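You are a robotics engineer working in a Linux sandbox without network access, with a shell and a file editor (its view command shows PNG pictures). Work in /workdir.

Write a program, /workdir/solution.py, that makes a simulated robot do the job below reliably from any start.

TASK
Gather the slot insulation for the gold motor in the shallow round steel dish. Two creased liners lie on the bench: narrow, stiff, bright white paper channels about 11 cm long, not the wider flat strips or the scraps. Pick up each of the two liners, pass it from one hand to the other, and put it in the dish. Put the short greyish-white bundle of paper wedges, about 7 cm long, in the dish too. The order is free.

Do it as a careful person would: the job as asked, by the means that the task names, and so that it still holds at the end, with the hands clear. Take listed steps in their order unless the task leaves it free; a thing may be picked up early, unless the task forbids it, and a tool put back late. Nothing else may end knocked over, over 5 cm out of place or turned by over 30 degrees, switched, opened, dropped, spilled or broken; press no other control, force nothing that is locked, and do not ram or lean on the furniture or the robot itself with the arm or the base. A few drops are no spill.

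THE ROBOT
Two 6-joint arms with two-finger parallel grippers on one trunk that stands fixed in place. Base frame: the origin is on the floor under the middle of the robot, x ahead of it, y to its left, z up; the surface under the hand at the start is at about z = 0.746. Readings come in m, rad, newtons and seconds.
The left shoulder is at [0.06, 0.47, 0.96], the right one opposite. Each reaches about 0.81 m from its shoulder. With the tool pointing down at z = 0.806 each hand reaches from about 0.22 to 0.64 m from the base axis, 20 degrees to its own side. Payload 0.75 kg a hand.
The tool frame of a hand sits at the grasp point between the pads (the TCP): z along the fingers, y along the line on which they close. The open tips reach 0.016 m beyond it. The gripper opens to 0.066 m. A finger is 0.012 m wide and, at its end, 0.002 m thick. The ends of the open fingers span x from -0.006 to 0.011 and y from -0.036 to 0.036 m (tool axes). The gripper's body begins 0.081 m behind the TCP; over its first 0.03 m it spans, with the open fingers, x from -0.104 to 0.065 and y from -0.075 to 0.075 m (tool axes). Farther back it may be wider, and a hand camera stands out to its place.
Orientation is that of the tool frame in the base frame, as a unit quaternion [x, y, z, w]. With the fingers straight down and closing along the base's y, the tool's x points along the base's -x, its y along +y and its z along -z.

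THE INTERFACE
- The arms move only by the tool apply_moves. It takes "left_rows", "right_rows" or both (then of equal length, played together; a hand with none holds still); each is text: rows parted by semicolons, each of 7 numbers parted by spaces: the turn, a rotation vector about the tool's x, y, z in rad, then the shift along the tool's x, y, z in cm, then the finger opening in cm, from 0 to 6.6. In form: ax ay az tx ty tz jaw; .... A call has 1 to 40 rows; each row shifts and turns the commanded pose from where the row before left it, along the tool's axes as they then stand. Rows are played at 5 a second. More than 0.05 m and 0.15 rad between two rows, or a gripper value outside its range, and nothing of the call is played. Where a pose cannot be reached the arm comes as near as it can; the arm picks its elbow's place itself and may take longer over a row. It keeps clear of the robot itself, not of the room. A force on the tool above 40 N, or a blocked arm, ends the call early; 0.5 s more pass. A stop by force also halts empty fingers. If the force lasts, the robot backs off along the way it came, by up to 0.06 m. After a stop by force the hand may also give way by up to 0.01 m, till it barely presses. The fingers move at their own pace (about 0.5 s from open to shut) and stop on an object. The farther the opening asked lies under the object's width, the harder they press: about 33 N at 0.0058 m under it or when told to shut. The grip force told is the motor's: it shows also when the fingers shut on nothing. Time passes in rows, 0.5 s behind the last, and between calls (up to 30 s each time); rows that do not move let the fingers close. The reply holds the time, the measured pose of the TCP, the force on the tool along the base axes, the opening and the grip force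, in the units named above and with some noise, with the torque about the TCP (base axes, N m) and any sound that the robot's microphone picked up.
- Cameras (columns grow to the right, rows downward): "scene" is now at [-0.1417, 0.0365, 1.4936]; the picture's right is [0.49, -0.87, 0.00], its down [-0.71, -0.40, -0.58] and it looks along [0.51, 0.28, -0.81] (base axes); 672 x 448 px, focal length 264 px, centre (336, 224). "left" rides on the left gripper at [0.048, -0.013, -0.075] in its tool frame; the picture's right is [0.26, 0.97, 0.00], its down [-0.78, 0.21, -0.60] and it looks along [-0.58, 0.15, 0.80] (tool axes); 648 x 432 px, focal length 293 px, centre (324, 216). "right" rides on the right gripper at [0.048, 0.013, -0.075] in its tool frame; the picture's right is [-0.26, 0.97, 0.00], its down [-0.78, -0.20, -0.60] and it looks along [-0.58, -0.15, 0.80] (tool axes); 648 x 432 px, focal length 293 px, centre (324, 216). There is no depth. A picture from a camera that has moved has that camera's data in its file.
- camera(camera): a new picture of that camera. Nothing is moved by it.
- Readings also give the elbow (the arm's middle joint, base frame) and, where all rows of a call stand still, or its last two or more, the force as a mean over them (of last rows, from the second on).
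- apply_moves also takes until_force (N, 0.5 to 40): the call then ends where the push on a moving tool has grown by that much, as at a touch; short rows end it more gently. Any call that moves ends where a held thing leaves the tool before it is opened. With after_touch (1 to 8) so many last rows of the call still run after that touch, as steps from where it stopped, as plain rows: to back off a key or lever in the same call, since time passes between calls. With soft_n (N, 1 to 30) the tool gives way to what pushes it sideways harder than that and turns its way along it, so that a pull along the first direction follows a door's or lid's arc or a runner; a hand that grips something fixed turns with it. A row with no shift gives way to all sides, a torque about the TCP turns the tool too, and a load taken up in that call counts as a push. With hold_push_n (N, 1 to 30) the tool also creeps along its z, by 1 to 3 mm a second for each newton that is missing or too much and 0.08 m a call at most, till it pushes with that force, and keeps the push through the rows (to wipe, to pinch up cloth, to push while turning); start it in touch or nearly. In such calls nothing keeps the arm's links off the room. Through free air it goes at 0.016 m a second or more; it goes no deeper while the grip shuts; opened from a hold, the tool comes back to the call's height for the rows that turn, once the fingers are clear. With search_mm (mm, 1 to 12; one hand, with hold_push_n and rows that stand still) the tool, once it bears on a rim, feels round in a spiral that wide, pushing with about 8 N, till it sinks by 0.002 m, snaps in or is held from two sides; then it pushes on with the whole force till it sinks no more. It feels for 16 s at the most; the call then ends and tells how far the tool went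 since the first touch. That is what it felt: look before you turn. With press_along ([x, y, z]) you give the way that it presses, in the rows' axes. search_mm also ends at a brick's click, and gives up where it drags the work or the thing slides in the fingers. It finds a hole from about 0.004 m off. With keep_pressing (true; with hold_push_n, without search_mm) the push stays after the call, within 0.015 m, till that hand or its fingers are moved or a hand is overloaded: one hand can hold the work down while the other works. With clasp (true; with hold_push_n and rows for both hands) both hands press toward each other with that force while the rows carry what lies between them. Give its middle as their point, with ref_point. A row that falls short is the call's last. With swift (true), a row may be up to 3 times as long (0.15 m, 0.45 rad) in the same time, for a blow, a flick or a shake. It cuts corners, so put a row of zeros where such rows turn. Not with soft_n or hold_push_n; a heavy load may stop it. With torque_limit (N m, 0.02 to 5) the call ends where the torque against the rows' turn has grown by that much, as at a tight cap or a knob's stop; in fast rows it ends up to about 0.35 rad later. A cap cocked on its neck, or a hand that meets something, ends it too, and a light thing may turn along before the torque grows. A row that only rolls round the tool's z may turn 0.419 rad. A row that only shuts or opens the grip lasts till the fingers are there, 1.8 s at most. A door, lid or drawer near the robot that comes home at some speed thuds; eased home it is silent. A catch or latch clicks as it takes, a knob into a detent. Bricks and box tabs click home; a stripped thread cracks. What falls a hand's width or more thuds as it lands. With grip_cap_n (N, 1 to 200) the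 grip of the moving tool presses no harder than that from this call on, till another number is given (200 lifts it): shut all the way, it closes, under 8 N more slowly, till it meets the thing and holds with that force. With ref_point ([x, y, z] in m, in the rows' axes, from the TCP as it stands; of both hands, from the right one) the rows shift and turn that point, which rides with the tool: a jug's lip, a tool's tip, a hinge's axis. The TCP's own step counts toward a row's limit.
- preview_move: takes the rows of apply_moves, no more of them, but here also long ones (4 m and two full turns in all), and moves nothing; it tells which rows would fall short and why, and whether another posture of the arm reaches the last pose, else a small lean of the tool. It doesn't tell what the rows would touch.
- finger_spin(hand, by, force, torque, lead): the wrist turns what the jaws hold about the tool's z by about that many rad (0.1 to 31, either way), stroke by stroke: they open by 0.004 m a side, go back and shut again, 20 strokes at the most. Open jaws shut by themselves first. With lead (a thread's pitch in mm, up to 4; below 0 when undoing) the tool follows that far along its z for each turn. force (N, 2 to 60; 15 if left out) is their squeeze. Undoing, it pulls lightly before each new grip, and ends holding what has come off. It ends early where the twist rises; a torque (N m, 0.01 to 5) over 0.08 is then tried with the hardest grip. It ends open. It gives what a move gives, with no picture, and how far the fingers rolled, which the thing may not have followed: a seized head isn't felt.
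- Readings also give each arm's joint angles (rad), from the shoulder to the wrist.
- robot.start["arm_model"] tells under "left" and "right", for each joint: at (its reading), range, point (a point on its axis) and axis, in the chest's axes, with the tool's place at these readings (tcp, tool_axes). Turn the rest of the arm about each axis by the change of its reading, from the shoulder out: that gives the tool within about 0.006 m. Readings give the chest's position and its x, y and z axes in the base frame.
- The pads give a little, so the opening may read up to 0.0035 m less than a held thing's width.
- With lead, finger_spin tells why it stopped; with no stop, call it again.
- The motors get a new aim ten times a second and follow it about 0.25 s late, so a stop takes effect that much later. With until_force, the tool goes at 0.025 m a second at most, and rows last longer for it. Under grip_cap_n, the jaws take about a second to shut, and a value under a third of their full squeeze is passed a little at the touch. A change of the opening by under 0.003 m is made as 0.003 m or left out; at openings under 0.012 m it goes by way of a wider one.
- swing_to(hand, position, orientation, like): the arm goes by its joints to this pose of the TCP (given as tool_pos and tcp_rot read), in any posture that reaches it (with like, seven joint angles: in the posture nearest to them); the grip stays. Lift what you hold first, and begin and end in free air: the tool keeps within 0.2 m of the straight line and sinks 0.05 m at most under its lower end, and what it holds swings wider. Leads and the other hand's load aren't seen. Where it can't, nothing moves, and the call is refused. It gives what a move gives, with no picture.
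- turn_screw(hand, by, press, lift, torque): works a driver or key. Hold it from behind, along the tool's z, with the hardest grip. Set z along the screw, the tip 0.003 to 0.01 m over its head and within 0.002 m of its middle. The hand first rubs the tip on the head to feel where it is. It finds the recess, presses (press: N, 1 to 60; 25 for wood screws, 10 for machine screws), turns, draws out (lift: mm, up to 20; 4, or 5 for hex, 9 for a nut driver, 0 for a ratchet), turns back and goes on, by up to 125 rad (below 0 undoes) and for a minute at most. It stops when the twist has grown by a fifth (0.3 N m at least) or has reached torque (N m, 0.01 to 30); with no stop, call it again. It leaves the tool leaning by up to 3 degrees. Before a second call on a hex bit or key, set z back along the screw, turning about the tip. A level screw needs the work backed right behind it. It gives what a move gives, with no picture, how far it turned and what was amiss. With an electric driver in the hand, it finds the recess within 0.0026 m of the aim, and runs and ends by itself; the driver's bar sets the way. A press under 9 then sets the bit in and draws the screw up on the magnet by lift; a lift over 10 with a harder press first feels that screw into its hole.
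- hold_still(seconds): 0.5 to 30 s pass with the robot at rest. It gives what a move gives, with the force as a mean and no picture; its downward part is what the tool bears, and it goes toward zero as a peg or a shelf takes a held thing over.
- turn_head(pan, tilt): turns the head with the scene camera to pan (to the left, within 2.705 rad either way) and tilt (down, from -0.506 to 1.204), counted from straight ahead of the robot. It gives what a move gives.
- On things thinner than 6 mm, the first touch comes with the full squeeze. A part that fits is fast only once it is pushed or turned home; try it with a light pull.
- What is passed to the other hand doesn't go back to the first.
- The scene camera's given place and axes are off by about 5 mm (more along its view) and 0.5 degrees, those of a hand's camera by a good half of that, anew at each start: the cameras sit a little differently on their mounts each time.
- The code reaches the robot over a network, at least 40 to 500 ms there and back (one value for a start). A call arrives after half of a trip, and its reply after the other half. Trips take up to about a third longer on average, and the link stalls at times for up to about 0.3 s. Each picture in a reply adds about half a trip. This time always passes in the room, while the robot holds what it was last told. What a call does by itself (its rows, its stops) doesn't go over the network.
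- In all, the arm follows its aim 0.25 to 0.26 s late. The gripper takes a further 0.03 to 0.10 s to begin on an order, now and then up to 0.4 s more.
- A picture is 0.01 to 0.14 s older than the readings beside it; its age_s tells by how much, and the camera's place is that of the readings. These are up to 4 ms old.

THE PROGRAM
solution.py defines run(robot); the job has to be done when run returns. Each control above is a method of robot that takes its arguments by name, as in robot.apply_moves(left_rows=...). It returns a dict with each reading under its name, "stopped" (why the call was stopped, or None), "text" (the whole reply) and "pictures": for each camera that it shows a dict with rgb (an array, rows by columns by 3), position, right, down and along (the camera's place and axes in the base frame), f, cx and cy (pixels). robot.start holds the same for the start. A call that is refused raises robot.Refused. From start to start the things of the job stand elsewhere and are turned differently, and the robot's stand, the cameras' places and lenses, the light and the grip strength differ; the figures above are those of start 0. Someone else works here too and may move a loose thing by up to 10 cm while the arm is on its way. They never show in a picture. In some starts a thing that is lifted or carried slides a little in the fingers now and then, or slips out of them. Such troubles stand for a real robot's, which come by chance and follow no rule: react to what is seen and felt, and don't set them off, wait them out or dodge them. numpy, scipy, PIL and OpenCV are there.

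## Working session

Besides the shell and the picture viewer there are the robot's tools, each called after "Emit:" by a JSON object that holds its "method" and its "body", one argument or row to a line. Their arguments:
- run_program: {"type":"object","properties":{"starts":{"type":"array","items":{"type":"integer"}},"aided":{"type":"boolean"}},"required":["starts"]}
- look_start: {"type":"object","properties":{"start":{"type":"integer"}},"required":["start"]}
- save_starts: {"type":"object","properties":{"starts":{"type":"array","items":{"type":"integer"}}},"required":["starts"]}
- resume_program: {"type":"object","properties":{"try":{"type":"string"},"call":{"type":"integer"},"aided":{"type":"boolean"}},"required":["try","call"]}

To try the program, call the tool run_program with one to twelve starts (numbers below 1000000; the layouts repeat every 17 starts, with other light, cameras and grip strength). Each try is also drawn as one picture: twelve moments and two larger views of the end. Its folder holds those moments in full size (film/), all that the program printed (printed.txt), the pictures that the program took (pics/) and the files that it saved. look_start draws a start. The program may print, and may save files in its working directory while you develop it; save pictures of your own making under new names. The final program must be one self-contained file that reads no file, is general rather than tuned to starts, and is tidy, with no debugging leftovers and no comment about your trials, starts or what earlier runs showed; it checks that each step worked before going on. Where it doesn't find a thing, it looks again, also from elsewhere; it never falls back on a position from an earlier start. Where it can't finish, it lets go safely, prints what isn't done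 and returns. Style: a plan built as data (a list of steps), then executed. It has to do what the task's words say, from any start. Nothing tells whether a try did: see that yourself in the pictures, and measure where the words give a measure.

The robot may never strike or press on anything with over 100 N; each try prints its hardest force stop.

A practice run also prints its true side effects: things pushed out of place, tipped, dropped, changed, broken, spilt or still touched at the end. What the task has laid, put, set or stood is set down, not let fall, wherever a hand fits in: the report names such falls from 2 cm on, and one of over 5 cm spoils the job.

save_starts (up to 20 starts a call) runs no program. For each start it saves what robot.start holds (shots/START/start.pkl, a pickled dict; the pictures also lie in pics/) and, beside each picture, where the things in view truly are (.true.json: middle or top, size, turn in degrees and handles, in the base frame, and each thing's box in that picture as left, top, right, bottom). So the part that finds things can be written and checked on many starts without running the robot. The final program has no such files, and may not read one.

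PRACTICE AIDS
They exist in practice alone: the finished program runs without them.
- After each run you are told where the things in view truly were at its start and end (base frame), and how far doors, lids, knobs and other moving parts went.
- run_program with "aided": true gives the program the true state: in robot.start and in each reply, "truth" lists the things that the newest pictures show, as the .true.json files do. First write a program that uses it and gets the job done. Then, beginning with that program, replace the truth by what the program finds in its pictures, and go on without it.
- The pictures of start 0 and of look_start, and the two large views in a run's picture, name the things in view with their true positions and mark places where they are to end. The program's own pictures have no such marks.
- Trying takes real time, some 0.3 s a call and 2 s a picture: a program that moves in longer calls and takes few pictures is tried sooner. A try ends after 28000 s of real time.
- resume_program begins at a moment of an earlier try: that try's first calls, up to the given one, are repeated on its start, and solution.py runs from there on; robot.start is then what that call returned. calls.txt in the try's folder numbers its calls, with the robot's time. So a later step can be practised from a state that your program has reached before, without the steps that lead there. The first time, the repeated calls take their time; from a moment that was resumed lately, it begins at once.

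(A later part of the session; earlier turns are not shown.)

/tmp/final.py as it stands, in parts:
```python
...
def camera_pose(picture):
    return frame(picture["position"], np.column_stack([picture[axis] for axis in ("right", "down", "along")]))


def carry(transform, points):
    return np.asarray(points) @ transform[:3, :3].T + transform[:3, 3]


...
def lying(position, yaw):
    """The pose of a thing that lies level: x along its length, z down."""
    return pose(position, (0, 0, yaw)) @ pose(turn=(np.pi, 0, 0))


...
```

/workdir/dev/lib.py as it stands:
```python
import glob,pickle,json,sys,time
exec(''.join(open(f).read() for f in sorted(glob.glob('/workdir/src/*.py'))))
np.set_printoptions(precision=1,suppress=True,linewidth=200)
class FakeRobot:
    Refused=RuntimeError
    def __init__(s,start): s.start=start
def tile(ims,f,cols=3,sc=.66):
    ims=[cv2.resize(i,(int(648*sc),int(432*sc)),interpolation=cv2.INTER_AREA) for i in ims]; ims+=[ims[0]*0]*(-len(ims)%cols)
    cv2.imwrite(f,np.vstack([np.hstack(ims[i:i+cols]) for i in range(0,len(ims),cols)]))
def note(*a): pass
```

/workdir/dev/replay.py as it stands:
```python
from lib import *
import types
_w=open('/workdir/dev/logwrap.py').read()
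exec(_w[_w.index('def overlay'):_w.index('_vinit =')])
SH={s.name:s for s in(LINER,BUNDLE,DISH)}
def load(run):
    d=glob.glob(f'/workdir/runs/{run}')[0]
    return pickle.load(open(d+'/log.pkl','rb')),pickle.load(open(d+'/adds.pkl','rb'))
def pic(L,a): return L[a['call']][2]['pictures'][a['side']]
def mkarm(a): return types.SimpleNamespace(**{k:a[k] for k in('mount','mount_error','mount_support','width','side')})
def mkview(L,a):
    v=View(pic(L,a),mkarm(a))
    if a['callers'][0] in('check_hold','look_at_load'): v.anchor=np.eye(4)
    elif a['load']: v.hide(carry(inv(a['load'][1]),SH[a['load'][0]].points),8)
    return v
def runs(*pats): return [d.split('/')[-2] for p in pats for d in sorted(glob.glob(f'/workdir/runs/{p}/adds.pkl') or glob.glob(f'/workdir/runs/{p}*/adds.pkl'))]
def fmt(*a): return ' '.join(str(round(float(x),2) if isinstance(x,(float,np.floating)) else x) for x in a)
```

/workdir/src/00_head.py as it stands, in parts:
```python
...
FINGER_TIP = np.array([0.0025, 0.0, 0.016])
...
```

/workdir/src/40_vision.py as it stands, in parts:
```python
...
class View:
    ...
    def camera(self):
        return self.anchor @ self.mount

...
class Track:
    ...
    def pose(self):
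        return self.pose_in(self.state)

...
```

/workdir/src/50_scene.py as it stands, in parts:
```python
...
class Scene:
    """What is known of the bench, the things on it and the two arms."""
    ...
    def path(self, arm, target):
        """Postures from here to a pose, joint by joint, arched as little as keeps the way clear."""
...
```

```bash
cd /workdir && cp bak/solution_final_065.py /tmp/keep.py; grep -E "pick_up|touch|set |closed|lower|SETBACK|hand_over" runs/066_start560518/notes.txt; echo; grep -E "pick_up|touch|set |closed|lower|SETBACK|hand_over" runs/066_start738875/notes.txt; cat dev/logwrap.py; cat dev/t_cants.py
```

```text
  6 5s pick_up left 0
 16 lower [ 0.3 -0.4  0.3] lag 0.0 Fz 4.8 4.8
 17 touch [ 0.2 -0.3  0.2] grip [ 0. -8.  0.]
 17 set [ 0.2 -0.3  0.2]
 18 closed left 13.9 14.8
 19 40s hand_over right 0
 30 closed right 13.9 16.6
 47 lower [2.  1.  7.7] lag 3.0 Fz 9.6 5.5
 52 117s pick_up right 1
 63 lower [1.1 0.4 0.6] lag 0.0 Fz 4.0 4.9
 64 touch [-0.4  0.7 -0.9] grip [ 25.1  -0.  178.2]
 64 set [-0.4  0.7 -0.9]
 65 closed right 13.9 14.8
 66 141s hand_over left 1
 77 closed left 13.9 14.0
105 lower [ 0.7 -0.2  1.6] lag 12.88 Fz 8.3 4.45
110 228s pick_up right 2
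124 lower [ 0.2 -0.2  5.5] lag 0.0 Fz 9.7 4.6
125 touch [-1.9  0.9 -2.8] grip [  0. -36.   0.]
125 set [-1.9  0.9 -2.8]
126 closed right 20.1 17.0
140 lower [ 0.1 -0.1 -0.2] lag 0.0 Fz 3.5 4.6

  6 5s pick_up right 1
 18 lower [-0.5 -0.3  3.1] lag 0.0 Fz 12.8 5.55
 19 touch [ 0.4 -0.4 -2.9] grip [ 25.1  -0.  178.2]
 19 set [ 0.4 -0.4 -2.9]
 20 closed right 14.1 15.6
 22 48s hand_over left 1
 32 closed left 14.1 16.1
 50 lower [ 1.  -0.6  6. ] lag 6.0 Fz 9.7 5.5
 55 122s pick_up left 0
 67 lower [ 0.1 -0.7  0. ] lag 0.0 Fz 6.9 5.7
 68 touch [-0.6  0.3  0.1] grip [12.  0.  0.]
 68 set [-0.6  0.3 -3.4]
 69 closed left 13.3 14.2
 70 SETBACK the liner has left the left hand
 79 164s pick_up left 0
 90 lower [ 0.3 -1.   0.5] lag 0.0 Fz 5.3 5.5
 91 touch [-1.   0.5 -0.8] grip [ -0.   -9.4 179.8]
 91 set [-1.   0.5 -2.6]
 92 closed left 14.1 16.0
 93 198s hand_over right 0
102 closed right 14.1 16.1
122 lower [0.6 0.3 2.1] lag 2.97 Fz 8.8 5.2
127 280s pick_up right 2
138 lower [0.1 1.2 6.2] lag 0.0 Fz 11.4 5.0
139 touch [-0.4  1.6 -5. ] grip [  0. -36.   0.]
139 set [-0.4  1.6 -5. ]
140 closed right 20.5 14.9
154 lower [0.1 0.3 0.1] lag 0.0 Fz 5.7 5.3


import pickle as _pickle, time as _time, sys as _sys, copy as _copy
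_run = run; _adds = []; _log = []; _notes = []
def note(*a):
    with np.printoptions(precision=1, suppress=True, linewidth=200):
        _notes.append(f'{len(_log) - 1:3} ' + ' '.join(str(round(float(x), 2) if isinstance(x, (float, np.floating)) else x) for x in a))
def overlay(tr, text=''):
    view, support, state, doubt, n = tr.trace
    im = view.rgb[..., ::-1].astype(np.uint8).copy(); im[..., 0] = np.where(view.shown < .5, np.minimum(im[..., 0].astype(int) + 40, 255), im[..., 0])
    ms = tr.matches; tr.matches = ms[:n]; m, _ = tr.expect(state, view); tr.matches = ms
    for u in m.pixels.clip(-999, 999): cv2.circle(im, tuple((u * 16).round().astype(int)), 18, (0, 0, 255), -1, cv2.LINE_AA, 4)
    cv2.putText(im, f'{text} {support:.2f}', (5, im.shape[0] - 8), 0, .8, (0, 255, 255), 2); return im
def describe(t, seen):
    view, support, state, doubt, n = t.trace
    return (t.shape.name[:5], "ok" if seen else "NO", support, "d", state[:3] * 1e3, "r", np.degrees(state[3:6]), "skew", np.degrees(state[6:9]), "sz", state[9:11] * 100, "play", state[-3:] * 1e3)
_vinit = View.__init__
def _vi(s, picture, arm=None, *a, **k):
    _vinit(s, picture, arm, *a, **k)
    s.meta = arm and dict(call=len(_log) - 1, side=arm.side, mount=arm.mount, mount_error=arm.mount_error, mount_support=arm.mount_support, width=arm.width, load=arm.load and (arm.load.shape.name, arm.load.grip))
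View.__init__ = _vi
_tadd = Track.add
def _ta(t, view, *a, **k):
    first = not hasattr(t, 'number')
    if first: t.number = len(_adds); t.doubt0 = t.doubt.copy()
    seen = _tadd(t, view, *a, **k)
    callers = [_sys._getframe(i).f_code.co_name for i in (1, 2, 3)]
    if view.meta and 'dish_among' not in callers:
        _adds.append(dict(track=t.number, shape=t.shape.name, guess=t.guess, doubt=t.doubt0, args=(a, k), callers=callers, seen=seen, state=t.trace[2], support=t.trace[1], **view.meta))
        cv2.imwrite(f"ov{len(_adds):03}.jpg", overlay(t, f"{len(_adds)} {view.meta['side']}"))
        note(f"#{len(_adds)}", *describe(t, seen))
    return seen
Track.add = _ta
class _Logged:
    def __init__(s, robot):
        s._r = robot; s.Refused = robot.Refused; s.start = robot.start; _log.append(('start', {}, robot.start))
    def __getattr__(s, name):
        def call(**k):
            try: r = getattr(s._r, name)(**k)
            except s.Refused as e:
                _log.append((name, k, str(e))); raise
            _log.append((name, k, r)); return r
        return call
def run(robot):
    del _adds[:], _log[:], _notes[:]
    try: _run(_Logged(robot))
    finally:
        _pickle.dump(_log, open('log.pkl', 'wb')); _pickle.dump(_adds, open('adds.pkl', 'wb')); open('notes.txt', 'w').write('\n'.join(_notes) + '\n')
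from lib import *
import re,collections
C=collections.defaultdict(list)
for f in sorted(glob.glob('runs/0[123]*/notes.txt')):
    last=None;th=None
    for l in open(f):
        m=re.search(r'pick_up \w+ (\d)',l)
        if m: th='bundle' if m[1]=='2' else 'liner'
        m=re.search(r'touch \[(.*?)\] grip \[(.*?)\]',l)
        if m: last=(np.array(m[1].split(),float),pose(turn=np.radians(np.array(m[2].split(),float))))
        if 'closed' in l and last:
            e,g=last;last=None
            if abs(g[0,1])<.1: C[(th,abs(round(np.degrees(np.arcsin(g[2,1])))),round(np.degrees(np.arctan2(-g[2,0],g[2,2]))))].append(e[2])
for k in sorted(C): print(k,len(C[k]),'z min',min(C[k]),'med',np.median(C[k]).round(1))
```

```bash
cd /workdir && cat dev/lib.py; cat > dev/t_picks.py <<'E'
from lib import *
import re,collections
C=collections.defaultdict(list)
for f in sorted(glob.glob('runs/0*/notes.txt')):
    L=open(f).read().split('\n')
    last=None;th=None;st=None
    for i,l in enumerate(L):
        m=re.search(r'pick_up \w+ (\d)',l)
        if m: th='bundle' if m[1]=='2' else 'liner'; st=None
        m=re.search(r'touch \[(.*?)\] grip \[(.*?)\]',l)
        if m: last=(np.array(m[1].split(),float),pose(turn=np.radians(np.array(m[2].split(),float))))
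        m=re.search(r' set \[(.*?)\]',l)
        if m: st=np.array(m[1].split(),float)
        if 'closed' in l and last:
            e,g=last;last=None
            if abs(g[0,1])<.1 and th=='liner':
                sb=[]
                for k in L[i+1:]:
                    if 'SETBACK' in k: sb.append(k.split('SETBACK')[1])
                    if re.search('put_in_dish|pick_up',k): break
                cant=abs(round(np.degrees(np.arcsin(g[2,1]))))
                C[(cant,round(np.degrees(np.arctan2(-g[2,0],g[2,2]))))].append((e[2],float(l.split()[3]),f.split('/')[1],sb))
for k in sorted(C):
    z=[c[0] for c in C[k]];w=[c[1] for c in C[k]]
    print(k,len(z),'z min',min(z),'med',np.median(z).round(1),'w min',min(w))
    for c in C[k]:
        if c[3] or c[1]<13.5: print('      ',c)
E
python3 dev/t_picks.py
python3 - <<'E'
import sys; sys.path.insert(0,'/workdir/dev')
from lib import *
import json
for run,n,side,liner in [('065_start560518','085','right',lying((0.24,0.034,0.744),np.radians(-138)))]:
    p=json.load(open(f'runs/{run}/pics/{n}_{side}.json')); print(p)
E
```

```text
import glob,pickle,json,sys,time
exec(''.join(open(f).read() for f in sorted(glob.glob('/workdir/src/*.py'))))
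np.set_printoptions(precision=1,suppress=True,linewidth=200)
class FakeRobot:
    Refused=RuntimeError
    def __init__(s,start): s.start=start
def tile(ims,f,cols=3,sc=.66):
    ims=[cv2.resize(i,(int(648*sc),int(432*sc)),interpolation=cv2.INTER_AREA) for i in ims]; ims+=[ims[0]*0]*(-len(ims)%cols)
    cv2.imwrite(f,np.vstack([np.hstack(ims[i:i+cols]) for i in range(0,len(ims),cols)]))
def note(*a): pass
(0, -41) 6 z min -4.5 med -3.7 w min 13.9
       (np.float64(-3.7), 14.2, '019_start2', [' injected drop'])
(0, -36) 3 z min -2.4 med -2.0 w min 14.0
(0, -30) 9 z min -4.9 med -3.3 w min 13.9
       (np.float64(-2.2), 14.1, '036_start4009', [' the liner is not where the left hand looked for it', ' the liner is not where the left hand looked for it', ' the liner is not where the left hand looked for it'])
(0, -23) 13 z min -4.5 med -1.9 w min 14.0
       (np.float64(-1.2), 14.3, '035_start4009', [' the liner is not where the left hand looked for it', ' the left hand missed the liner', ' the liner is not where the left hand looked for it', ' the liner is not where the left hand looked for it', ' the liner is not where the left hand looked for it', ' the liner is not where the left hand looked for it', ' the liner is not where the left hand looked for it', ' the liner is not where the left hand looked for it', ' the liner is not where the left hand looked for it', ' the liner is not where the left hand looked for it', ' the liner is not where the left hand looked for it', ' the liner is not where the left hand looked for it'])
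(0, -16) 52 z min -4.1 med -1.5 w min 13.9
       (np.float64(-4.1), 14.1, '019_start3', [' injected drop'])
       (np.float64(-2.6), 14.1, '019_start4', [' injected drop'])
       (np.float64(-0.7), 14.0, '048_start7', [' the liner has slid in the left hand'])
       (np.float64(-0.8), 14.0, '049_start7', [' the liner has slid in the left hand'])
(0, -8) 63 z min -4.2 med -1.1 w min 13.9
       (np.float64(0.2), 14.1, '009_start14', [' the liner is not where the left hand looked for it', ' the liner is not where the left hand looked for it'])
       (np.float64(-2.2), 13.9, '064_start214361', [' the right arm fell short'])
(0, 0) 190 z min -2.8 med -0.8 w min 0.0
       (np.float64(7.7), 0.0, '009_start14', [' the left hand missed the liner'])
       (np.float64(-1.2), 13.9, '017_start45', [' the liner is not where the right hand looked for it'])
       (np.float64(-1.7), 14.0, '019_start0', [' injected drop'])
       (np.float64(-1.1), 14.2, '019_start1', [' injected drop'])
       (np.float64(2.4), 14.0, '047_start420106', [' stopped in row 1 (right hand): the held thing left the tool; the commanded pose is now the measured one'])
       (np.float64(2.3), 14.1, '050_start223', [' the liner has slid in the left hand', ' stopped in row 7 (left hand): the held thing left the tool; the commanded pose is now the measured one'])
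(0, 8) 43 z min -2.3 med -0.2 w min 13.8
       (np.float64(0.4), 14.0, '048_start420106', [' the liner has slid in the right hand'])
       (np.float64(1.0), 14.0, '048_start63872', [' the liner has slid in the left hand'])
       (np.float64(-0.3), 14.0, '048_start63872', [' the liner has slid in the left hand'])
       (np.float64(-1.0), 14.0, '049_start420106', [' the liner has slid in the right hand'])
       (np.float64(2.8), 14.0, '049_start420106', [' the liner has slid in the right hand'])
       (np.float64(-0.5), 14.0, '049_start63872', [' the liner has slid in the left hand'])
       (np.float64(-1.7), 14.0, '049_start63872', [' the liner has slid in the left hand'])
(0, 30) 5 z min -0.8 med -0.2 w min 14.0
(6, -36) 1 z min 1.3 med 1.3 w min 13.9
(6, -30) 2 z min -1.6 med -1.4 w min 13.9
(6, -8) 3 z min 0.2 med 0.2 w min 13.8
       (np.float64(0.2), 13.8, '048_start7', [' the liner has slid in the left hand'])
       (np.float64(0.2), 14.0, '049_start7', [' the liner has slid in the left hand'])
(6, 0) 7 z min -1.0 med -0.2 w min 13.8
       (np.float64(-0.2), 14.3, '045_start63872', [' stopped in row 4 (right hand): the force on the tool passed its limit at 40 N (the readings are from after the stop); the commanded pose is now the measured one', ' the right arm fell short'])
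       (np.float64(0.9), 14.3, '046_start63872', [' stopped in row 3 (right hand): the force on the tool passed its limit at 40 N (the readings are from after the stop); the commanded pose is now the measured one'])
(6, 8) 6 z min -1.0 med -0.6 w min 14.2
(6, 16) 1 z min -0.9 med -0.9 w min 14.1
(12, -36) 1 z min -1.5 med -1.5 w min 14.1
       (np.float64(-1.5), 14.1, '031_start10009', [' stopped in row 16 (right hand): the held thing left the tool; the commanded pose is now the measured one'])
(12, -23) 1 z min -1.5 med -1.5 w min 14.2
(12, -8) 3 z min -0.5 med -0.5 w min 14.3
       (np.float64(-0.1), 14.3, '015_start21', [' the liner is not where the right hand looked for it'])
(12, 0) 1 z min 0.1 med 0.1 w min 13.3
       (np.float64(0.1), 13.3, '066_start738875', [' the liner has left the left hand'])
{'position': [0.2989, -0.055, 0.8193], 'right': [-0.9219, -0.3781, 0.084], 'down': [-0.1467, 0.5417, 0.8277], 'along': [-0.3585, 0.7507, -0.555], 'f': 293.0, 'cx': 324.0, 'cy': 216.0, 'age_s': 0.043}
```

```bash
cd /workdir && python3 - <<'E'
import sys; sys.path.insert(0,'/workdir/dev')
from lib import *
log=pickle.load(open('runs/066_start560518/log.pkl','rb'))
sc=Scene(FakeRobot(log[0][2]))
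arm=sc.arms[1]
liner=lying((0.24,0.034,0.744),np.radians(-138))
for n in '070','073','076','085':
    p=json.load(open(f'runs/065_start560518/pics/{n}_right.json'))
    tool=camera_pose(p)@inv(arm.mount)
    g=inv(liner)@tool
    print(n,'cant',np.degrees(np.arcsin(g[2,1])).round(1),'lean',np.degrees(np.arctan2(-g[2,0],g[2,2])).round(1),carry(g,FINGER_TIP)*1e3)
for i,(name,k,r) in enumerate(log):
    if name=='camera' and 50<i<66:
        p=r['pictures']['right']
        tool=camera_pose(p)@inv(arm.mount)
        g=inv(liner)@tool
        print(i,'cant',np.degrees(np.arcsin(g[2,1])).round(1),'lean',np.degrees(np.arctan2(-g[2,0],g[2,2])).round(1),carry(g,FINGER_TIP)*1e3)
E
sed -n '/^ 52/,/^ 66/p' runs/066_start560518/notes.txt; sed -n '/^ 55/,/^ 93/p' runs/066_start738875/notes.txt; cat dev/t_mc.py
```

```text
070 cant -0.6 lean -16.0 [ 12.2 -81.9 -96. ]
073 cant -0.1 lean -18.5 [ -3.1 -50.3 -50.2]
076 cant 0.8 lean -19.7 [ -5.6 -31.7 -20.9]
085 cant 0.2 lean -20.2 [ -4.4 -32.3  -5. ]
54 cant 0.2 lean -16.0 [   8.4  -80.5 -100.5]
56 cant -0.3 lean -18.8 [ -3.3 -47.4 -51.4]
59 cant 0.6 lean -19.7 [ -3.1 -32.4 -18.4]
64 cant 0.6 lean -20.2 [ -5.8 -32.4  -5.4]
 52 117s pick_up right 1
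 53 travel right arch 0.0 off [ 1.6  1.7 -0.1] [ 56.2 -47.6  74.   17.7  60.2 -82.7]
 54 #12 liner ok 0.97 d [11.5 11.9  1.2] r [0.2 0.5 2.4] skew [-0.5  2.2 -1. ] sz [ 0.1 -0.8] play [0. 0. 0.]
 56 #13 liner ok 0.97 d [10.6 10.5 -3.4] r [0.3 0.3 2.4] skew [-1.5  3.4 -0.8] sz [ 0.  -0.4] play [-0.3 -0.1 -0.2]
 59 #14 liner ok 0.94 d [10.8 10.8 -5.4] r [0.5 0.3 2.4] skew [-1.3  3.9 -1. ] sz [-0.   0.4] play [-0.3  0.1 -0.2]
 63 lower [1.1 0.4 0.6] lag 0.0 Fz 4.0 4.9
 64 #15 liner ok 0.94 d [11.1 11.  -5.6] r [0.6 0.3 2.5] skew [-1.1  4.  -1.1] sz [-0.   0.6] play [-0.1  0.4 -0. ]
 64 touch [-0.4  0.7 -0.9] grip [ 25.1  -0.  178.2]
 64 set [-0.4  0.7 -0.9]
 65 closed right 13.9 14.8
 66 141s hand_over left 1
 55 122s pick_up left 0
 56 travel left arch 0.0 off [-0.5  0.4  0.1] [-58.2 -71.5 108.9   0.   53.1  33.7]
 57 #12 liner ok 0.88 d [  4.   -3.7 -11.5] r [-0.3 -0.   5.1] skew [ 1.  -0.5 -1.2] sz [-0.2  0.3] play [ 0.  -0.  -0.1]
 59 #13 liner ok 0.93 d [  6.9  -3.4 -12.4] r [-0.7 -0.1  4.8] skew [ 0.1 -0.3 -1.7] sz [-0.3  0.8] play [-0.  -0.2 -0. ]
 62 #14 liner ok 0.99 d [  7.4  -3.4 -11.9] r [-0.8  0.   4. ] skew [ 0.2 -0.3 -2.5] sz [-0.3  0.5] play [ 0.1 -0.1  0.3]
 67 lower [ 0.1 -0.7  0. ] lag 0.0 Fz 6.9 5.7
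 68 #15 liner ok 0.95 d [  7.4  -3.5 -11.7] r [-1.1 -0.1  3.6] skew [ 0.3 -0.3 -2.8] sz [-0.3  0.3] play [ 0.2 -0.   0.2]
 68 touch [-0.6  0.3  0.1] grip [12.  0.  0.]
 68 set [-0.6  0.3 -3.4]
 69 closed left 13.3 14.2
 70 SETBACK the liner has left the left hand
 70 151s withdraw
 74 travel left arch 0.0 off [-0.3  1.6  0.5] [  0.3 -95.5  92.5   0.1  93.1  -0.2]
 77 163s survey
 79 survey 0 dish [467.2   4.9 755.3] can [ 571.2 -275.1  740.6] [237.7 132.4] [ 428.8 -169.7]
 79 plan 0 7.37
 79 plan 2 1.96
 79 164s pick_up left 0
 80 travel left arch 0.0 off [ 1.4  0.2 -0.6] [ -62.1  -52.8   82.2   -5.6   63.5 -147.5]
 81 #16 liner ok 0.94 d [ 7.  -8.2 -3.9] r [0.2 0.4 4.8] skew [ 0.1  1.3 -1.2] sz [-0.2  1.3] play [-0.  0. -0.]
 83 #17 liner ok 0.97 d [ 5.7 -6.1 -2.5] r [0.2 0.6 4.7] skew [-0.6  0.4 -1.3] sz [-0.1  1.5] play [ 0.2 -0.1 -0.1]
 86 #18 liner ok 0.95 d [ 5.3 -6.  -2.1] r [0.3 0.3 4.6] skew [-0.8  0.2 -1.3] sz [-0.1  1.7] play [ 0.  -0.2 -0.1]
 90 lower [ 0.3 -1.   0.5] lag 0.0 Fz 5.3 5.5
 91 #19 liner ok 0.91 d [ 5.2 -5.9 -2.3] r [0.3 0.5 4.7] skew [-0.9  0.2 -1.3] sz [-0.1  2. ] play [ 0.  -0.1  0. ]
 91 touch [-1.   0.5 -0.8] grip [ -0.   -9.4 179.8]
 91 set [-1.   0.5 -2.6]
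 92 closed left 14.1 16.0
 93 198s hand_over right 0
from t_plan import *
def setarm(a,T):
    R=a.link.readings;R[a.side+'_tool_pos']=T[:3,3];R[a.side+'_tcp_rot']=Rotation.from_matrix(T[:3,:3]).as_quat();p=a.chain.solve(T);R[a.side+'_joint angles']=[0]*5+[p[4],0];R[a.side+'_grip_width']=a.opening;return p
def go(sc,a,T):
    try: n=len(sc.path(a,T));r='' if sc.arch<.3 else f'arch{sc.arch:.2f}'
    except Setback as e: r='PATHFAIL'
    setarm(a,T);return r
def home(sc,a): a.load=None;a.opening=.066;return go(sc,a,a.home)
def at(g): return round(abs(carry(g,FINGER_TIP)[0])*1e3)
REPS=[0,17,34,1,52,2,3,4,55,38,39,5,40,57,6,23,7,24,42,8,9,43,10,28,11,45,12,13,14,31,65,15,49,16]
REPS+=[204,272,223,258,209,296,211,213,214,215]
def benchframe(sc):
    b=sc.things[2].pose[:3,3];d=sc.can-b;return pose(b,(0,0,np.arctan2(d[1],d[0])))
ALL=[mk(s) for s in REPS];REPS=[s for s,sc in zip(REPS,ALL) if all(t.found for t in sc.things)];ALL=[mk(s) for s in REPS]
REL=[[carry(inv(benchframe(sc)),p[:3,3]) for p in (sc.dish,*sorted((t.pose for t in sc.things[:2]),key=lambda p:gap(p,sc.things[2].pose)[0]))] for sc in ALL]
def synth(seed):
    r=np.random.default_rng(seed);s=r.choice(REPS);sc=mk(s);B=benchframe(sc)
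    while True:
        P=[carry(B,REL[r.integers(len(REL))][k]+(*r.normal(0,.015,2),0)) for k in range(3)]
        L=[lying(p,r.uniform(0,6.3)) for p in P[1:]];pts=[carry(l,LINER.points) for l in L];bp=carry(sc.things[2].pose,BUNDLE.points)
        if cdist(*pts).min()>.03 and min(norm((p-P[0])[:,:2],axis=1).min() for p in pts+[bp])>.1 and min(cdist(p,bp).min() for p in pts)>.04 and min(p[0] for p in P)>.2 and all(min(norm((p-a.chain.shoulder)[:2]) for a in sc.arms)<.74 for p in P): break
    sc.dish=lying(P[0],0)
    for t,l in zip(sc.things,L): t.pose=l
    sc.bench_points=[carry(t.pose,t.shape.points) for t in sc.things]+[sc.dish[:3,3]]
    sc.desc=f'[{s} '+' '.join(f'({p[0]*1e3:.0f},{p[1]*1e3:.0f})' for p in P)+' '+' '.join(f'{np.degrees(heading(l)):.0f}' for l in L)+']'
    return sc
for s in range(int(sys.argv[1]),int(sys.argv[2])) if __name__=='__main__' else ():
    sc=synth(s);t0=time.time();o=[];plan=make_plan(sc);t1=time.time()-t0
    for st in plan:
        a,th=st.arguments[:2];n=st.action.__name__
        c=CHOOSERS[st.action][0](sc,*st.arguments);g=c.option
        if g is None: o.append(n+' INFEASIBLE');break
        if n=='pick_up':
            o.append(f'| {a.side[0].upper()} {c.cost:.1f} {lean(g)}/{at(g)}/c{abs(np.degrees(np.arcsin(g[2,1]))):.0f}'+go(sc,a,th.pose@g@FAR_LOOK));a.opening=.02;setarm(a,raised(th.pose@g,.1));a.load=th;th.grip=g if g[1,1]>0 else HALF_TURN@g
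        if n=='hand_over':
            gv=sc.other(a);c=place_to_meet(sc,gv,th,g);P=c.option
            o.append(f'meet {c.cost:.1f} {lean(g)}/{at(g)}'+go(sc,gv,P@th.grip)+go(sc,a,P@OVERTURN@g@TAKER_LOOK));a.opening=.015;setarm(a,P@OVERTURN@g);gv.load=None;a.load=th;th.grip=g;setarm(gv,gv.tool@BACK_OFF);o[-1]+=home(sc,gv)
        if n=='put_in_dish':
            o.append(f'put {c.cost:.1f} z{g[2,3]*1e3:.0f}'+go(sc,a,vantage(sc,a,sc.dish@g@th.grip,DISH_LOOK)));setarm(a,raised(sc.dish@g@th.grip,.1));th.in_dish=True
            th.pose=pose((*g[:2, 3], carry(g,th.shape.points)[:,2].max() - th.shape.half[2]), (0, 0, heading(g)));o[-1]+=home(sc,a)
        if n=='draw_nearer': o.append(f'| DRAW {c.cost:.1f}');th.pose=g
        if n[:3]=='lay':
            o.append(f'{n[7:].upper()} {c.cost:.1f}'+go(sc,a,raised(g@th.grip,.1)));th.pose=g;o[-1]+=home(sc,a)
    print(s,sc.desc,f'{t1:.0f}s',*o,'' if all(t.in_dish for t in sc.things) else 'UNFINISHED',flush=True)
```

```bash
cd /workdir && cat > solution.py <<'E'
def run(robot):
    s = robot.start
    print(s['time_s'], s['right_grip_width'], s['right_grip_force'], s['right_tool_pos'])
    robot.camera(camera='right')
    for _ in range(3):
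        s = robot.hold_still(seconds=5)
        print(s['time_s'], s['right_grip_width'], s['right_grip_force'], s['right_tool_pos'])
    robot.camera(camera='right')
E
```

```text
(no output)
```

Emit:
{"method": "resume_program", "body": {
  "try": "065_start560518",
  "call": 67
}}

```text
start 560518: the program ran to its end; ended at 161 s after 5 calls; force stops 0; side effects: liner is still touched; picture: runs/067_start560518/film.png
truly, at the start (base frame, m): creased slot liner middle [0.398, 0.083, 0.744], turned 101.0 degrees; steel parts dish middle [0.482, -0.049, 0.761], turned 80.0 degrees; creased slot liner middle [0.24, 0.034, 0.744], turned -138.0 degrees; short wedge bundle middle [0.417, -0.188, 0.747], turned 85.0 degrees; paper scrap middle [0.535, 0.167, 0.742], turned 85.0 degrees; open varnish can middle [0.552, -0.308, 0.825], turned 105.0 degrees; paper scrap middle [0.586, -0.118, 0.741], turned 85.0 degrees; red wire offcut middle [0.631, -0.174, 0.742], turned 85.0 degrees; paper offcut middle [0.608, -0.092, 0.741], its own corners [[0.595, -0.084, 0.74], [0.595, -0.1, 0.74], [0.621, -0.099, 0.74], [0.62, -0.083, 0.74]], 100% lying open; white wire offcut middle [0.516, -0.425, 0.742], turned 85.0 degrees; flat steel bar middle [0.577, -0.414, 0.746], turned 139.0 degrees; flat liner blank middle [0.401, -0.553, 0.741], its own corners [[0.425, -0.499, 0.74], [0.391, -0.495, 0.74], [0.377, -0.606, 0.74], [0.41, -0.61, 0.741]], 100% lying open
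truly, at the end (base frame, m): creased slot liner middle [0.487, -0.056, 0.757], turned 124.0 degrees; steel parts dish middle [0.482, -0.049, 0.761], turned 80.0 degrees; creased slot liner middle [0.238, 0.032, 0.746], turned -137.0 degrees; short wedge bundle middle [0.417, -0.188, 0.747], turned 85.0 degrees; paper scrap middle [0.535, 0.167, 0.742], turned 85.0 degrees; red wire offcut middle [0.631, -0.174, 0.742], turned 85.0 degrees; open varnish can middle [0.552, -0.308, 0.825], turned 105.0 degrees
144.1 0.0143 14.5 [0.2657, 0.0096, 0.7643]
149.9 0.0143 15.1 [0.2657, 0.0096, 0.7643]
155.5 0.0143 15.2 [0.2657, 0.0096, 0.7643]
161.2 0.0143 14.6 [0.2657, 0.0096, 0.7643]
```

Emit:
{"method": "resume_program", "body": {
  "try": "065_start560518",
  "call": 68
}}

```text
start 560518: the program ran to its end; ended at 164 s after 5 calls; force stops 0; side effects: liner is still touched; picture: runs/068_start560518/film.png
truly, at the start (base frame, m): creased slot liner middle [0.398, 0.083, 0.744], turned 101.0 degrees; steel parts dish middle [0.482, -0.049, 0.761], turned 80.0 degrees; creased slot liner middle [0.24, 0.034, 0.744], turned -138.0 degrees; short wedge bundle middle [0.417, -0.188, 0.747], turned 85.0 degrees; paper scrap middle [0.535, 0.167, 0.742], turned 85.0 degrees; open varnish can middle [0.552, -0.308, 0.825], turned 105.0 degrees; paper scrap middle [0.586, -0.118, 0.741], turned 85.0 degrees; red wire offcut middle [0.631, -0.174, 0.742], turned 85.0 degrees; paper offcut middle [0.608, -0.092, 0.741], its own corners [[0.595, -0.084, 0.74], [0.595, -0.1, 0.74], [0.621, -0.099, 0.74], [0.62, -0.083, 0.74]], 100% lying open; white wire offcut middle [0.516, -0.425, 0.742], turned 85.0 degrees; flat steel bar middle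 [0.577, -0.414, 0.746], turned 139.0 degrees; flat liner blank middle [0.401, -0.553, 0.741], its own corners [[0.425, -0.499, 0.74], [0.391, -0.495, 0.74], [0.377, -0.606, 0.74], [0.41, -0.61, 0.741]], 100% lying open
truly, at the end (base frame, m): creased slot liner middle [0.487, -0.056, 0.757], turned 124.0 degrees; steel parts dish middle [0.482, -0.049, 0.761], turned 80.0 degrees; creased slot liner middle [0.24, 0.036, 0.848], turned -138.0 degrees; short wedge bundle middle [0.417, -0.188, 0.747], turned 85.0 degrees; open varnish can middle [0.552, -0.308, 0.825], turned 105.0 degrees
146.5 0.0143 14.3 [0.2651, 0.0122, 0.8679]
152.3 0.0143 14.2 [0.2651, 0.0122, 0.8679]
158.0 0.0143 14.9 [0.2651, 0.0122, 0.8679]
163.6 0.0143 14.9 [0.2651, 0.0122, 0.868]
```

Emit:
{"method": "resume_program", "body": {
  "try": "065_start560518",
  "call": 69
}}

```text
start 560518: the program ran to its end; ended at 171 s after 5 calls; force stops 0; side effects: liner is still touched; picture: runs/069_start560518/film.png
truly, at the start (base frame, m): creased slot liner middle [0.398, 0.083, 0.744], turned 101.0 degrees; steel parts dish middle [0.482, -0.049, 0.761], turned 80.0 degrees; creased slot liner middle [0.24, 0.034, 0.744], turned -138.0 degrees; short wedge bundle middle [0.417, -0.188, 0.747], turned 85.0 degrees; paper scrap middle [0.535, 0.167, 0.742], turned 85.0 degrees; open varnish can middle [0.552, -0.308, 0.825], turned 105.0 degrees; paper scrap middle [0.586, -0.118, 0.741], turned 85.0 degrees; red wire offcut middle [0.631, -0.174, 0.742], turned 85.0 degrees; paper offcut middle [0.608, -0.092, 0.741], its own corners [[0.595, -0.084, 0.74], [0.595, -0.1, 0.74], [0.621, -0.099, 0.74], [0.62, -0.083, 0.74]], 100% lying open; white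 wire offcut middle [0.516, -0.425, 0.742], turned 85.0 degrees; flat steel bar middle [0.577, -0.414, 0.746], turned 139.0 degrees; flat liner blank middle [0.401, -0.553, 0.741], its own corners [[0.425, -0.499, 0.74], [0.391, -0.495, 0.74], [0.377, -0.606, 0.74], [0.41, -0.61, 0.741]], 100% lying open
truly, at the end (base frame, m): creased slot liner middle [0.487, -0.056, 0.757], turned 124.0 degrees; steel parts dish middle [0.482, -0.049, 0.761], turned 80.0 degrees; creased slot liner middle [0.328, 0.054, 0.948], turned -20.0 degrees; short wedge bundle middle [0.417, -0.188, 0.747], turned 85.0 degrees; open varnish can middle [0.552, -0.308, 0.825], turned 105.0 degrees
153.7 0.0139 14.0 [0.3749, 0.0252, 0.9664]
159.6 0.0139 14.0 [0.3748, 0.0251, 0.9663]
165.2 0.0139 14.7 [0.3748, 0.0251, 0.9663]
170.8 0.0139 14.7 [0.3748, 0.0251, 0.9663]
```

Emit:
{"method": "resume_program", "body": {
  "try": "065_start560518",
  "call": 75
}}

```text
start 560518: the program ran to its end; ended at 189 s after 5 calls; force stops 0; side effects: liner is still touched; picture: runs/070_start560518/film.png
truly, at the start (base frame, m): creased slot liner middle [0.398, 0.083, 0.744], turned 101.0 degrees; steel parts dish middle [0.482, -0.049, 0.761], turned 80.0 degrees; creased slot liner middle [0.24, 0.034, 0.744], turned -138.0 degrees; short wedge bundle middle [0.417, -0.188, 0.747], turned 85.0 degrees; paper scrap middle [0.535, 0.167, 0.742], turned 85.0 degrees; open varnish can middle [0.552, -0.308, 0.825], turned 105.0 degrees; paper scrap middle [0.586, -0.118, 0.741], turned 85.0 degrees; red wire offcut middle [0.631, -0.174, 0.742], turned 85.0 degrees; paper offcut middle [0.608, -0.092, 0.741], its own corners [[0.595, -0.084, 0.74], [0.595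, -0.1, 0.74], [0.621, -0.099, 0.74], [0.62, -0.083, 0.74]], 100% lying open; white wire offcut middle [0.516, -0.425, 0.742], turned 85.0 degrees; flat steel bar middle [0.577, -0.414, 0.746], turned 139.0 degrees; flat liner blank middle [0.401, -0.553, 0.741], its own corners [[0.425, -0.499, 0.74], [0.391, -0.495, 0.74], [0.377, -0.606, 0.74], [0.41, -0.61, 0.741]], 100% lying open
truly, at the end (base frame, m): creased slot liner middle [0.487, -0.056, 0.757], turned 124.0 degrees; steel parts dish middle [0.482, -0.049, 0.761], turned 80.0 degrees; creased slot liner middle [0.328, 0.054, 0.947], turned 55.0 degrees; short wedge bundle middle [0.417, -0.188, 0.747], turned 85.0 degrees; red wire offcut middle [0.631, -0.174, 0.742], turned 85.0 degrees; open varnish can middle [0.552, -0.308, 0.825], turned 105.0 degrees
171.5 0.0143 14.3 [0.3752, 0.0256, 0.9657]
177.4 0.0143 15.0 [0.3752, 0.0256, 0.9657]
183.0 0.0143 15.1 [0.3752, 0.0256, 0.9657]
188.6 0.0143 14.6 [0.3752, 0.0256, 0.9656]
```

```bash
cd /workdir && cp bak/solution_final_065.py solution.py; ls runs | tail -6; ls runs/0{67,68,69,70}*/pics
```

```text
066_start560518
066_start738875
067_start560518
068_start560518
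069_start560518
070_start560518
runs/067_start560518/pics:
088_right.json
088_right.png
094_right.json
094_right.png

runs/068_start560518/pics:
090_right.json
090_right.png
096_right.json
096_right.png

runs/069_start560518/pics:
092_right.json
092_right.png
097_right.json
097_right.png

runs/070_start560518/pics:
099_left.json
099_left.png
100_right.json
100_right.png
106_right.json
106_right.png
```

```bash
cd /workdir && python3 - <<'E'
import cv2,numpy as np
n=['067_start560518/pics/094_right','068_start560518/pics/096_right','069_start560518/pics/092_right','069_start560518/pics/097_right','070_start560518/pics/106_right','065_start560518/pics/108_right']
ims=[cv2.resize(cv2.imread('runs/'+x+'.png')[100:340,220:460],None,fx=2.2,fy=2.2,interpolation=cv2.INTER_CUBIC) for x in n]
for i,x in zip(ims,n): cv2.putText(i,x[:3]+x[-10:],(5,20),0,0.7,(0,255,255),2)
cv2.imwrite('pics/v.png',np.vstack([np.hstack(ims[i:i+3]) for i in (0,3)]))
E
```

```text
(no output)
```

View /workdir/pics/v.png

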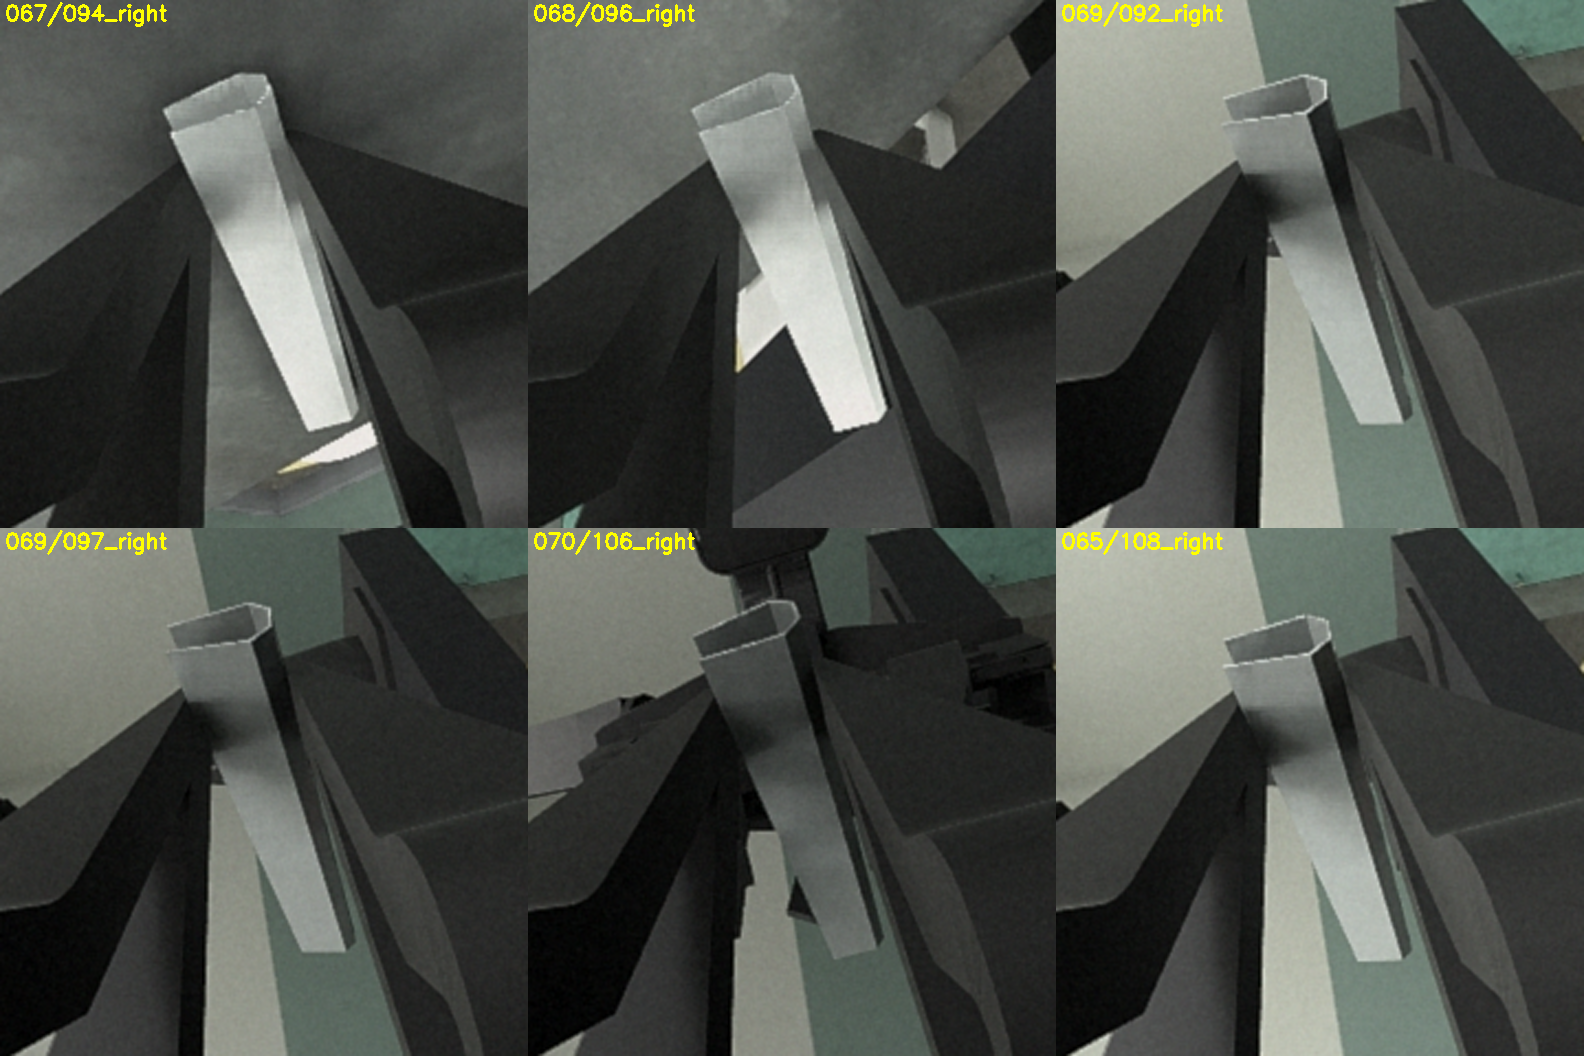

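```bash
cd /workdir && cat > dev/t_roll.py <<'E'
from lib import *
import re,collections
rows=[]
for f in sorted(glob.glob('runs/0*/notes.txt')):
    if int(f[5:8])<15: continue
    L=open(f).read().split('\n')
    last=None;th=None;low=None
    for i,l in enumerate(L):
        m=re.search(r'pick_up \w+ (\d)',l)
        if m: th='bundle' if m[1]=='2' else 'liner'
        m=re.search(r'lower \[(.*?)\] lag (\S+) Fz (\S+) (\S+)',l)
        if m: low=(float(m[1].split()[2]),float(m[2]),float(m[3])-float(m[4]))
        m=re.search(r'touch \[(.*?)\] grip \[(.*?)\]',l)
        if m: last=(np.array(m[1].split(),float),pose(turn=np.radians(np.array(m[2].split(),float))))
        if 'closed' in l and last:
            e,g=last;last=None
            if abs(g[0,1])<.1 and th=='liner':
                roll=None;sup=[]
                for k in L[i+1:]:
                    m=re.search(r'liner (ok|NO) (\S+) d .*? r \[(.*?)\]',k)
                    if m: roll=float(m[3].split()[0]);sup.append(float(m[2]))
                    if re.search('put_in_dish|pick_up|lay_|closed|SETB',k): break
                if roll is not None: rows.append((abs(roll),float(l.split()[3]),e[2],*low,abs(round(np.degrees(np.arcsin(g[2,1])))),round(np.degrees(np.arctan2(-g[2,0],g[2,2]))),f.split('/')[1],sup))
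print(len(rows))
for r in sorted(rows,key=lambda r:-r[0])[:40]: print(*[round(x,1) if isinstance(x,float) else x for x in r])
A=np.array([r[:8] for r in rows])
print('roll pct',np.percentile(A[:,0],[50,75,90,95,99]))
for name,m in [('touched',A[:,5]>3),('not',A[:,5]<=3)]:
    print(name,m.sum(),np.percentile(A[m,0],[50,75,90,95]),[(w,int((A[m,1]==w).sum())) for w in np.unique(A[:,1])])
for w in np.unique(A[:,1]): m=A[:,1]==w; print(w,m.sum(),np.percentile(A[m,0],[25,50,75,90]))
for w in np.unique(A[:,7]): m=A[:,7]==w; print('lean',w,m.sum(),np.percentile(A[m,0],[25,50,75,90]),A[m,1].mean().round(2),(A[m,5]>3).mean().round(2))
E
python3 dev/t_roll.py; cat dev/t_059.py | head -40
```

```text
280
11.2 14.0 2.4 -2.6 0.0 -3.6 0 0 047_start420106 [0.87, 0.9, 0.88]
9.3 14.4 -0.5 0.5 0.0 1.9 12 -8 019_start4 [0.99, 0.98, 0.93]
9.1 14.1 -0.3 0.4 0.0 0.1 0 0 038_start4012 [0.99, 0.99, 0.87]
8.3 14.0 -1.0 1.5 6.6 5.5 0 -23 048_start7 [0.96, 0.98, 0.92]
8.2 13.9 -1.3 0.9 1.6 0.4 0 0 039_start345678 [0.99, 0.99, 0.98]
8.2 14.0 -0.7 0.4 0.0 2.6 0 0 064_start50371 [0.99, 1.0, 0.94]
7.5 14.1 -1.1 0.7 0.0 1.1 0 0 039_start833660 [0.97, 0.97, 0.9]
7.3 14.1 -1.3 0.9 0.0 -0.5 0 0 033_start3004 [0.94, 0.91, 0.95]
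6.9 13.9 -1.1 1.1 7.5 4.5 6 -30 028_start211 [0.97, 0.96, 0.9]
6.4 14.1 -1.2 1.2 5.1 5.9 0 -8 035_start4006 [0.8, 0.9, 0.87]
6.3 14.1 -1.2 1.2 0.0 7.3 0 0 038_start902400 [0.98, 0.96, 0.91]
6.0 14.3 -1.8 1.7 3.0 9.9 0 -8 035_start4003 [0.96, 0.96, 0.94]
5.8 14.3 -0.1 0.3 0.0 1.5 12 -8 015_start21 [0.75, 0.39, 0.97, 0.92, 0.88]
5.8 14.0 -3.3 3.5 6.0 4.1 0 -16 038_start853829 [0.96, 1.0, 0.97]
5.7 14.1 -1.4 1.7 3.5 6.8 0 0 037_start4018 [0.99, 0.98, 0.91]
5.6 14.3 -2.8 2.2 5.0 5.5 0 0 020_start500001 [0.96, 0.95, 0.96]
5.6 14.2 -1.5 1.5 1.6 4.1 12 -23 028_start209 [0.99, 0.92, 0.98]
5.6 13.9 -1.3 1.5 0.0 7.5 0 0 039_start61234 [0.99, 1.0, 0.93]
5.5 14.1 -0.9 1.1 2.6 4.0 0 0 037_start4001 [0.99, 1.0, 0.91]
5.4 14.1 -0.1 -0.4 0.0 -1.2 0 0 015_start18 [0.96, 0.52, 0.98, 0.99, 0.97]
5.3 14.1 -1.7 1.7 3.0 3.8 0 0 064_start978764 [0.99, 0.93, 0.93]
5.1 14.1 -1.0 0.8 1.1 -0.5 0 0 035_start10009 [0.92, 0.93, 0.81]
5.1 14.1 -3.4 3.6 15.0 4.3 0 -41 037_start4014 [0.99, 0.95, 0.88]
5.1 14.1 -0.0 -0.2 0.0 -0.5 0 -16 039_start612345 [0.91, 0.93, 0.85]
5.0 14.1 -0.4 -0.1 0.0 0.4 0 0 027_start223 [0.97, 0.96, 0.79]
4.7 14.3 -0.8 0.6 5.0 -0.9 0 0 039_start456001 [0.94, 0.94, 0.88]
4.7 14.1 -0.8 0.5 0.0 -0.2 6 0 066_start738875 [0.94, 0.95, 0.81]
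4.6 14.1 -1.1 1.0 2.9 5.3 0 0 047_start700501 [0.97, 0.96, 0.94]
4.5 14.1 -3.5 3.5 0.0 4.0 0 -16 017_start3 [0.99, 0.87, 0.9]
4.5 14.1 -2.0 1.5 0.0 3.7 0 -16 037_start4018 [0.97, 0.89, 0.84]
4.5 14.1 -2.0 1.6 0.0 6.4 0 0 038_start673166 [1.0, 1.0, 0.88]
4.4 14.3 -1.4 1.6 2.9 8.4 0 0 047_start853829 [0.92, 0.99, 0.95]
4.3 14.0 -2.4 1.7 19.4 4.5 0 -36 018_start34 [0.99, 0.96, 0.93]
4.3 14.1 -1.0 0.7 0.0 -1.3 0 -16 030_start3002 [0.95, 0.92, 0.89]
4.2 14.1 0.9 -1.1 0.0 -1.8 0 8 050_start3001 [0.99, 0.95, 0.95]
4.1 14.1 -0.5 0.4 0.0 1.2 0 8 020_start500001 [0.87, 0.69, 0.72]
4.1 14.0 -2.6 2.8 3.0 4.5 0 -8 038_start215 [0.83, 1.0, 1.0, 0.82]
4.1 14.1 -2.1 2.2 0.0 6.0 0 -8 038_start703706 [0.97, 0.99, 0.92]
4.1 14.2 -1.0 0.7 1.8 -1.4 0 0 039_start700501 [0.99, 0.98, 0.92]
4.1 14.1 -1.2 0.7 0.0 0.0 0 0 047_start10009 [1.0, 1.0, 0.84]
roll pct [1.9 3.4 4.5 5.7 8.5]
touched 104 [2.3 3.7 5.4 5.8] [(np.float64(13.8), 0), (np.float64(13.9), 15), (np.float64(14.0), 27), (np.float64(14.1), 39), (np.float64(14.2), 8), (np.float64(14.3), 15), (np.float64(14.4), 0)]
not 176 [1.8 3.1 4.1 5.2] [(np.float64(13.8), 2), (np.float64(13.9), 7), (np.float64(14.0), 66), (np.float64(14.1), 68), (np.float64(14.2), 22), (np.float64(14.3), 10), (np.float64(14.4), 1)]
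13.8 2 [2.9 3.  3.2 3.2]
13.9 22 [0.9 1.9 3.9 5.4]
14.0 93 [0.8 1.8 2.5 3.7]
14.1 107 [1.1 1.9 3.8 5.1]
14.2 30 [0.8 1.6 2.7 3.9]
14.3 25 [1.3 2.2 3.8 5.2]
14.4 1 [9.3 9.3 9.3 9.3]
lean -41.0 5 [1.7 3.  3.9 4.6] 14.04 0.8
lean -36.0 2 [3.8 4.  4.1 4.2] 14.05 1.0
lean -30.0 10 [1.1 1.9 2.8 4.1] 14.04 1.0
lean -23.0 7 [1.  1.9 4.2 6.7] 14.1 0.86
lean -16.0 40 [0.8 2.  3.2 4.3] 14.05 0.57
lean -8.0 46 [1.1 1.8 3.1 4.1] 14.08 0.46
lean 0.0 124 [1.  1.9 3.5 5.2] 14.09 0.26
lean 8.0 45 [0.5 1.7 2.4 3.6] 14.08 0.11
lean 16.0 1 [2.3 2.3 2.3 2.3] 14.1 1.0
from replay import *
from PIL import Image
L,A=load('064_start50371')
def P(n,run='059_start50371'):
    f=f'/workdir/runs/{run}/pics/{n:03}_right'; p=json.load(open(f+'.json')); p['rgb']=np.array(Image.open(f+'.png').convert('RGB')); return p
if __name__=='__main__':
    ims=[]
    t=Track(LINER_BACK,A[15]['guess'],(0.02,)*3,(0.07,)*3)
    for n,a in zip((103,105,108),A[15:18]):
        v=View(P(n),mkarm(a)); s=t.add(v,*a['args'][0]); print(fmt(*describe(t,s))); ims.append(overlay(t,str(n)))
    g=inv(t.pose)@v.anchor@t.skew
    along,_,depth=carry(g,FINGER_TIP); lean=np.arctan2(-g[2,0],g[2,2]); print(along,depth,np.degrees(lean),carry(A[18]['load'][1],FINGER_TIP)*1e3)
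    grip=shifted(pinch(along,0,lean),(0,0,depth))
    t=Track(DISH,A[18]['guess'],(0.02,0.02,0.012),(0.02,0.02,0.001))
    for n,a in zip((118,122,124),(A[18],A[20],A[21])):
        v=View(P(n),mkarm(a)); v.hide(carry(inv(grip),LINER.points),8); s=t.add(v,*a['args'][0]); print(fmt(*describe(t,s))); ims.append(overlay(t,str(n)))
    print((inv(t.pose)@v.anchor@t.skew@inv(grip))[:3,3]*1e3)
    t=Track(LINER_BACK,inv(grip),(0.008,0.0003,0.003),(0.04,0.08,0.02),skew_doubt=0.003)
    v=View(P(119),mkarm(A[19])); v.anchor=np.eye(4); s=t.add(v,0.012); print(fmt(*describe(t,s))); o=overlay(t,'119'); ims.append(cv2.resize(o[60:240,180:450],(648,432),interpolation=cv2.INTER_CUBIC))
    o=cv2.imread('runs/064_start50371/ov020.jpg'); ims.append(cv2.resize(o[60:240,180:450],(648,432),interpolation=cv2.INTER_CUBIC))
    tile(ims,'pics/v.png',3,.8)
```

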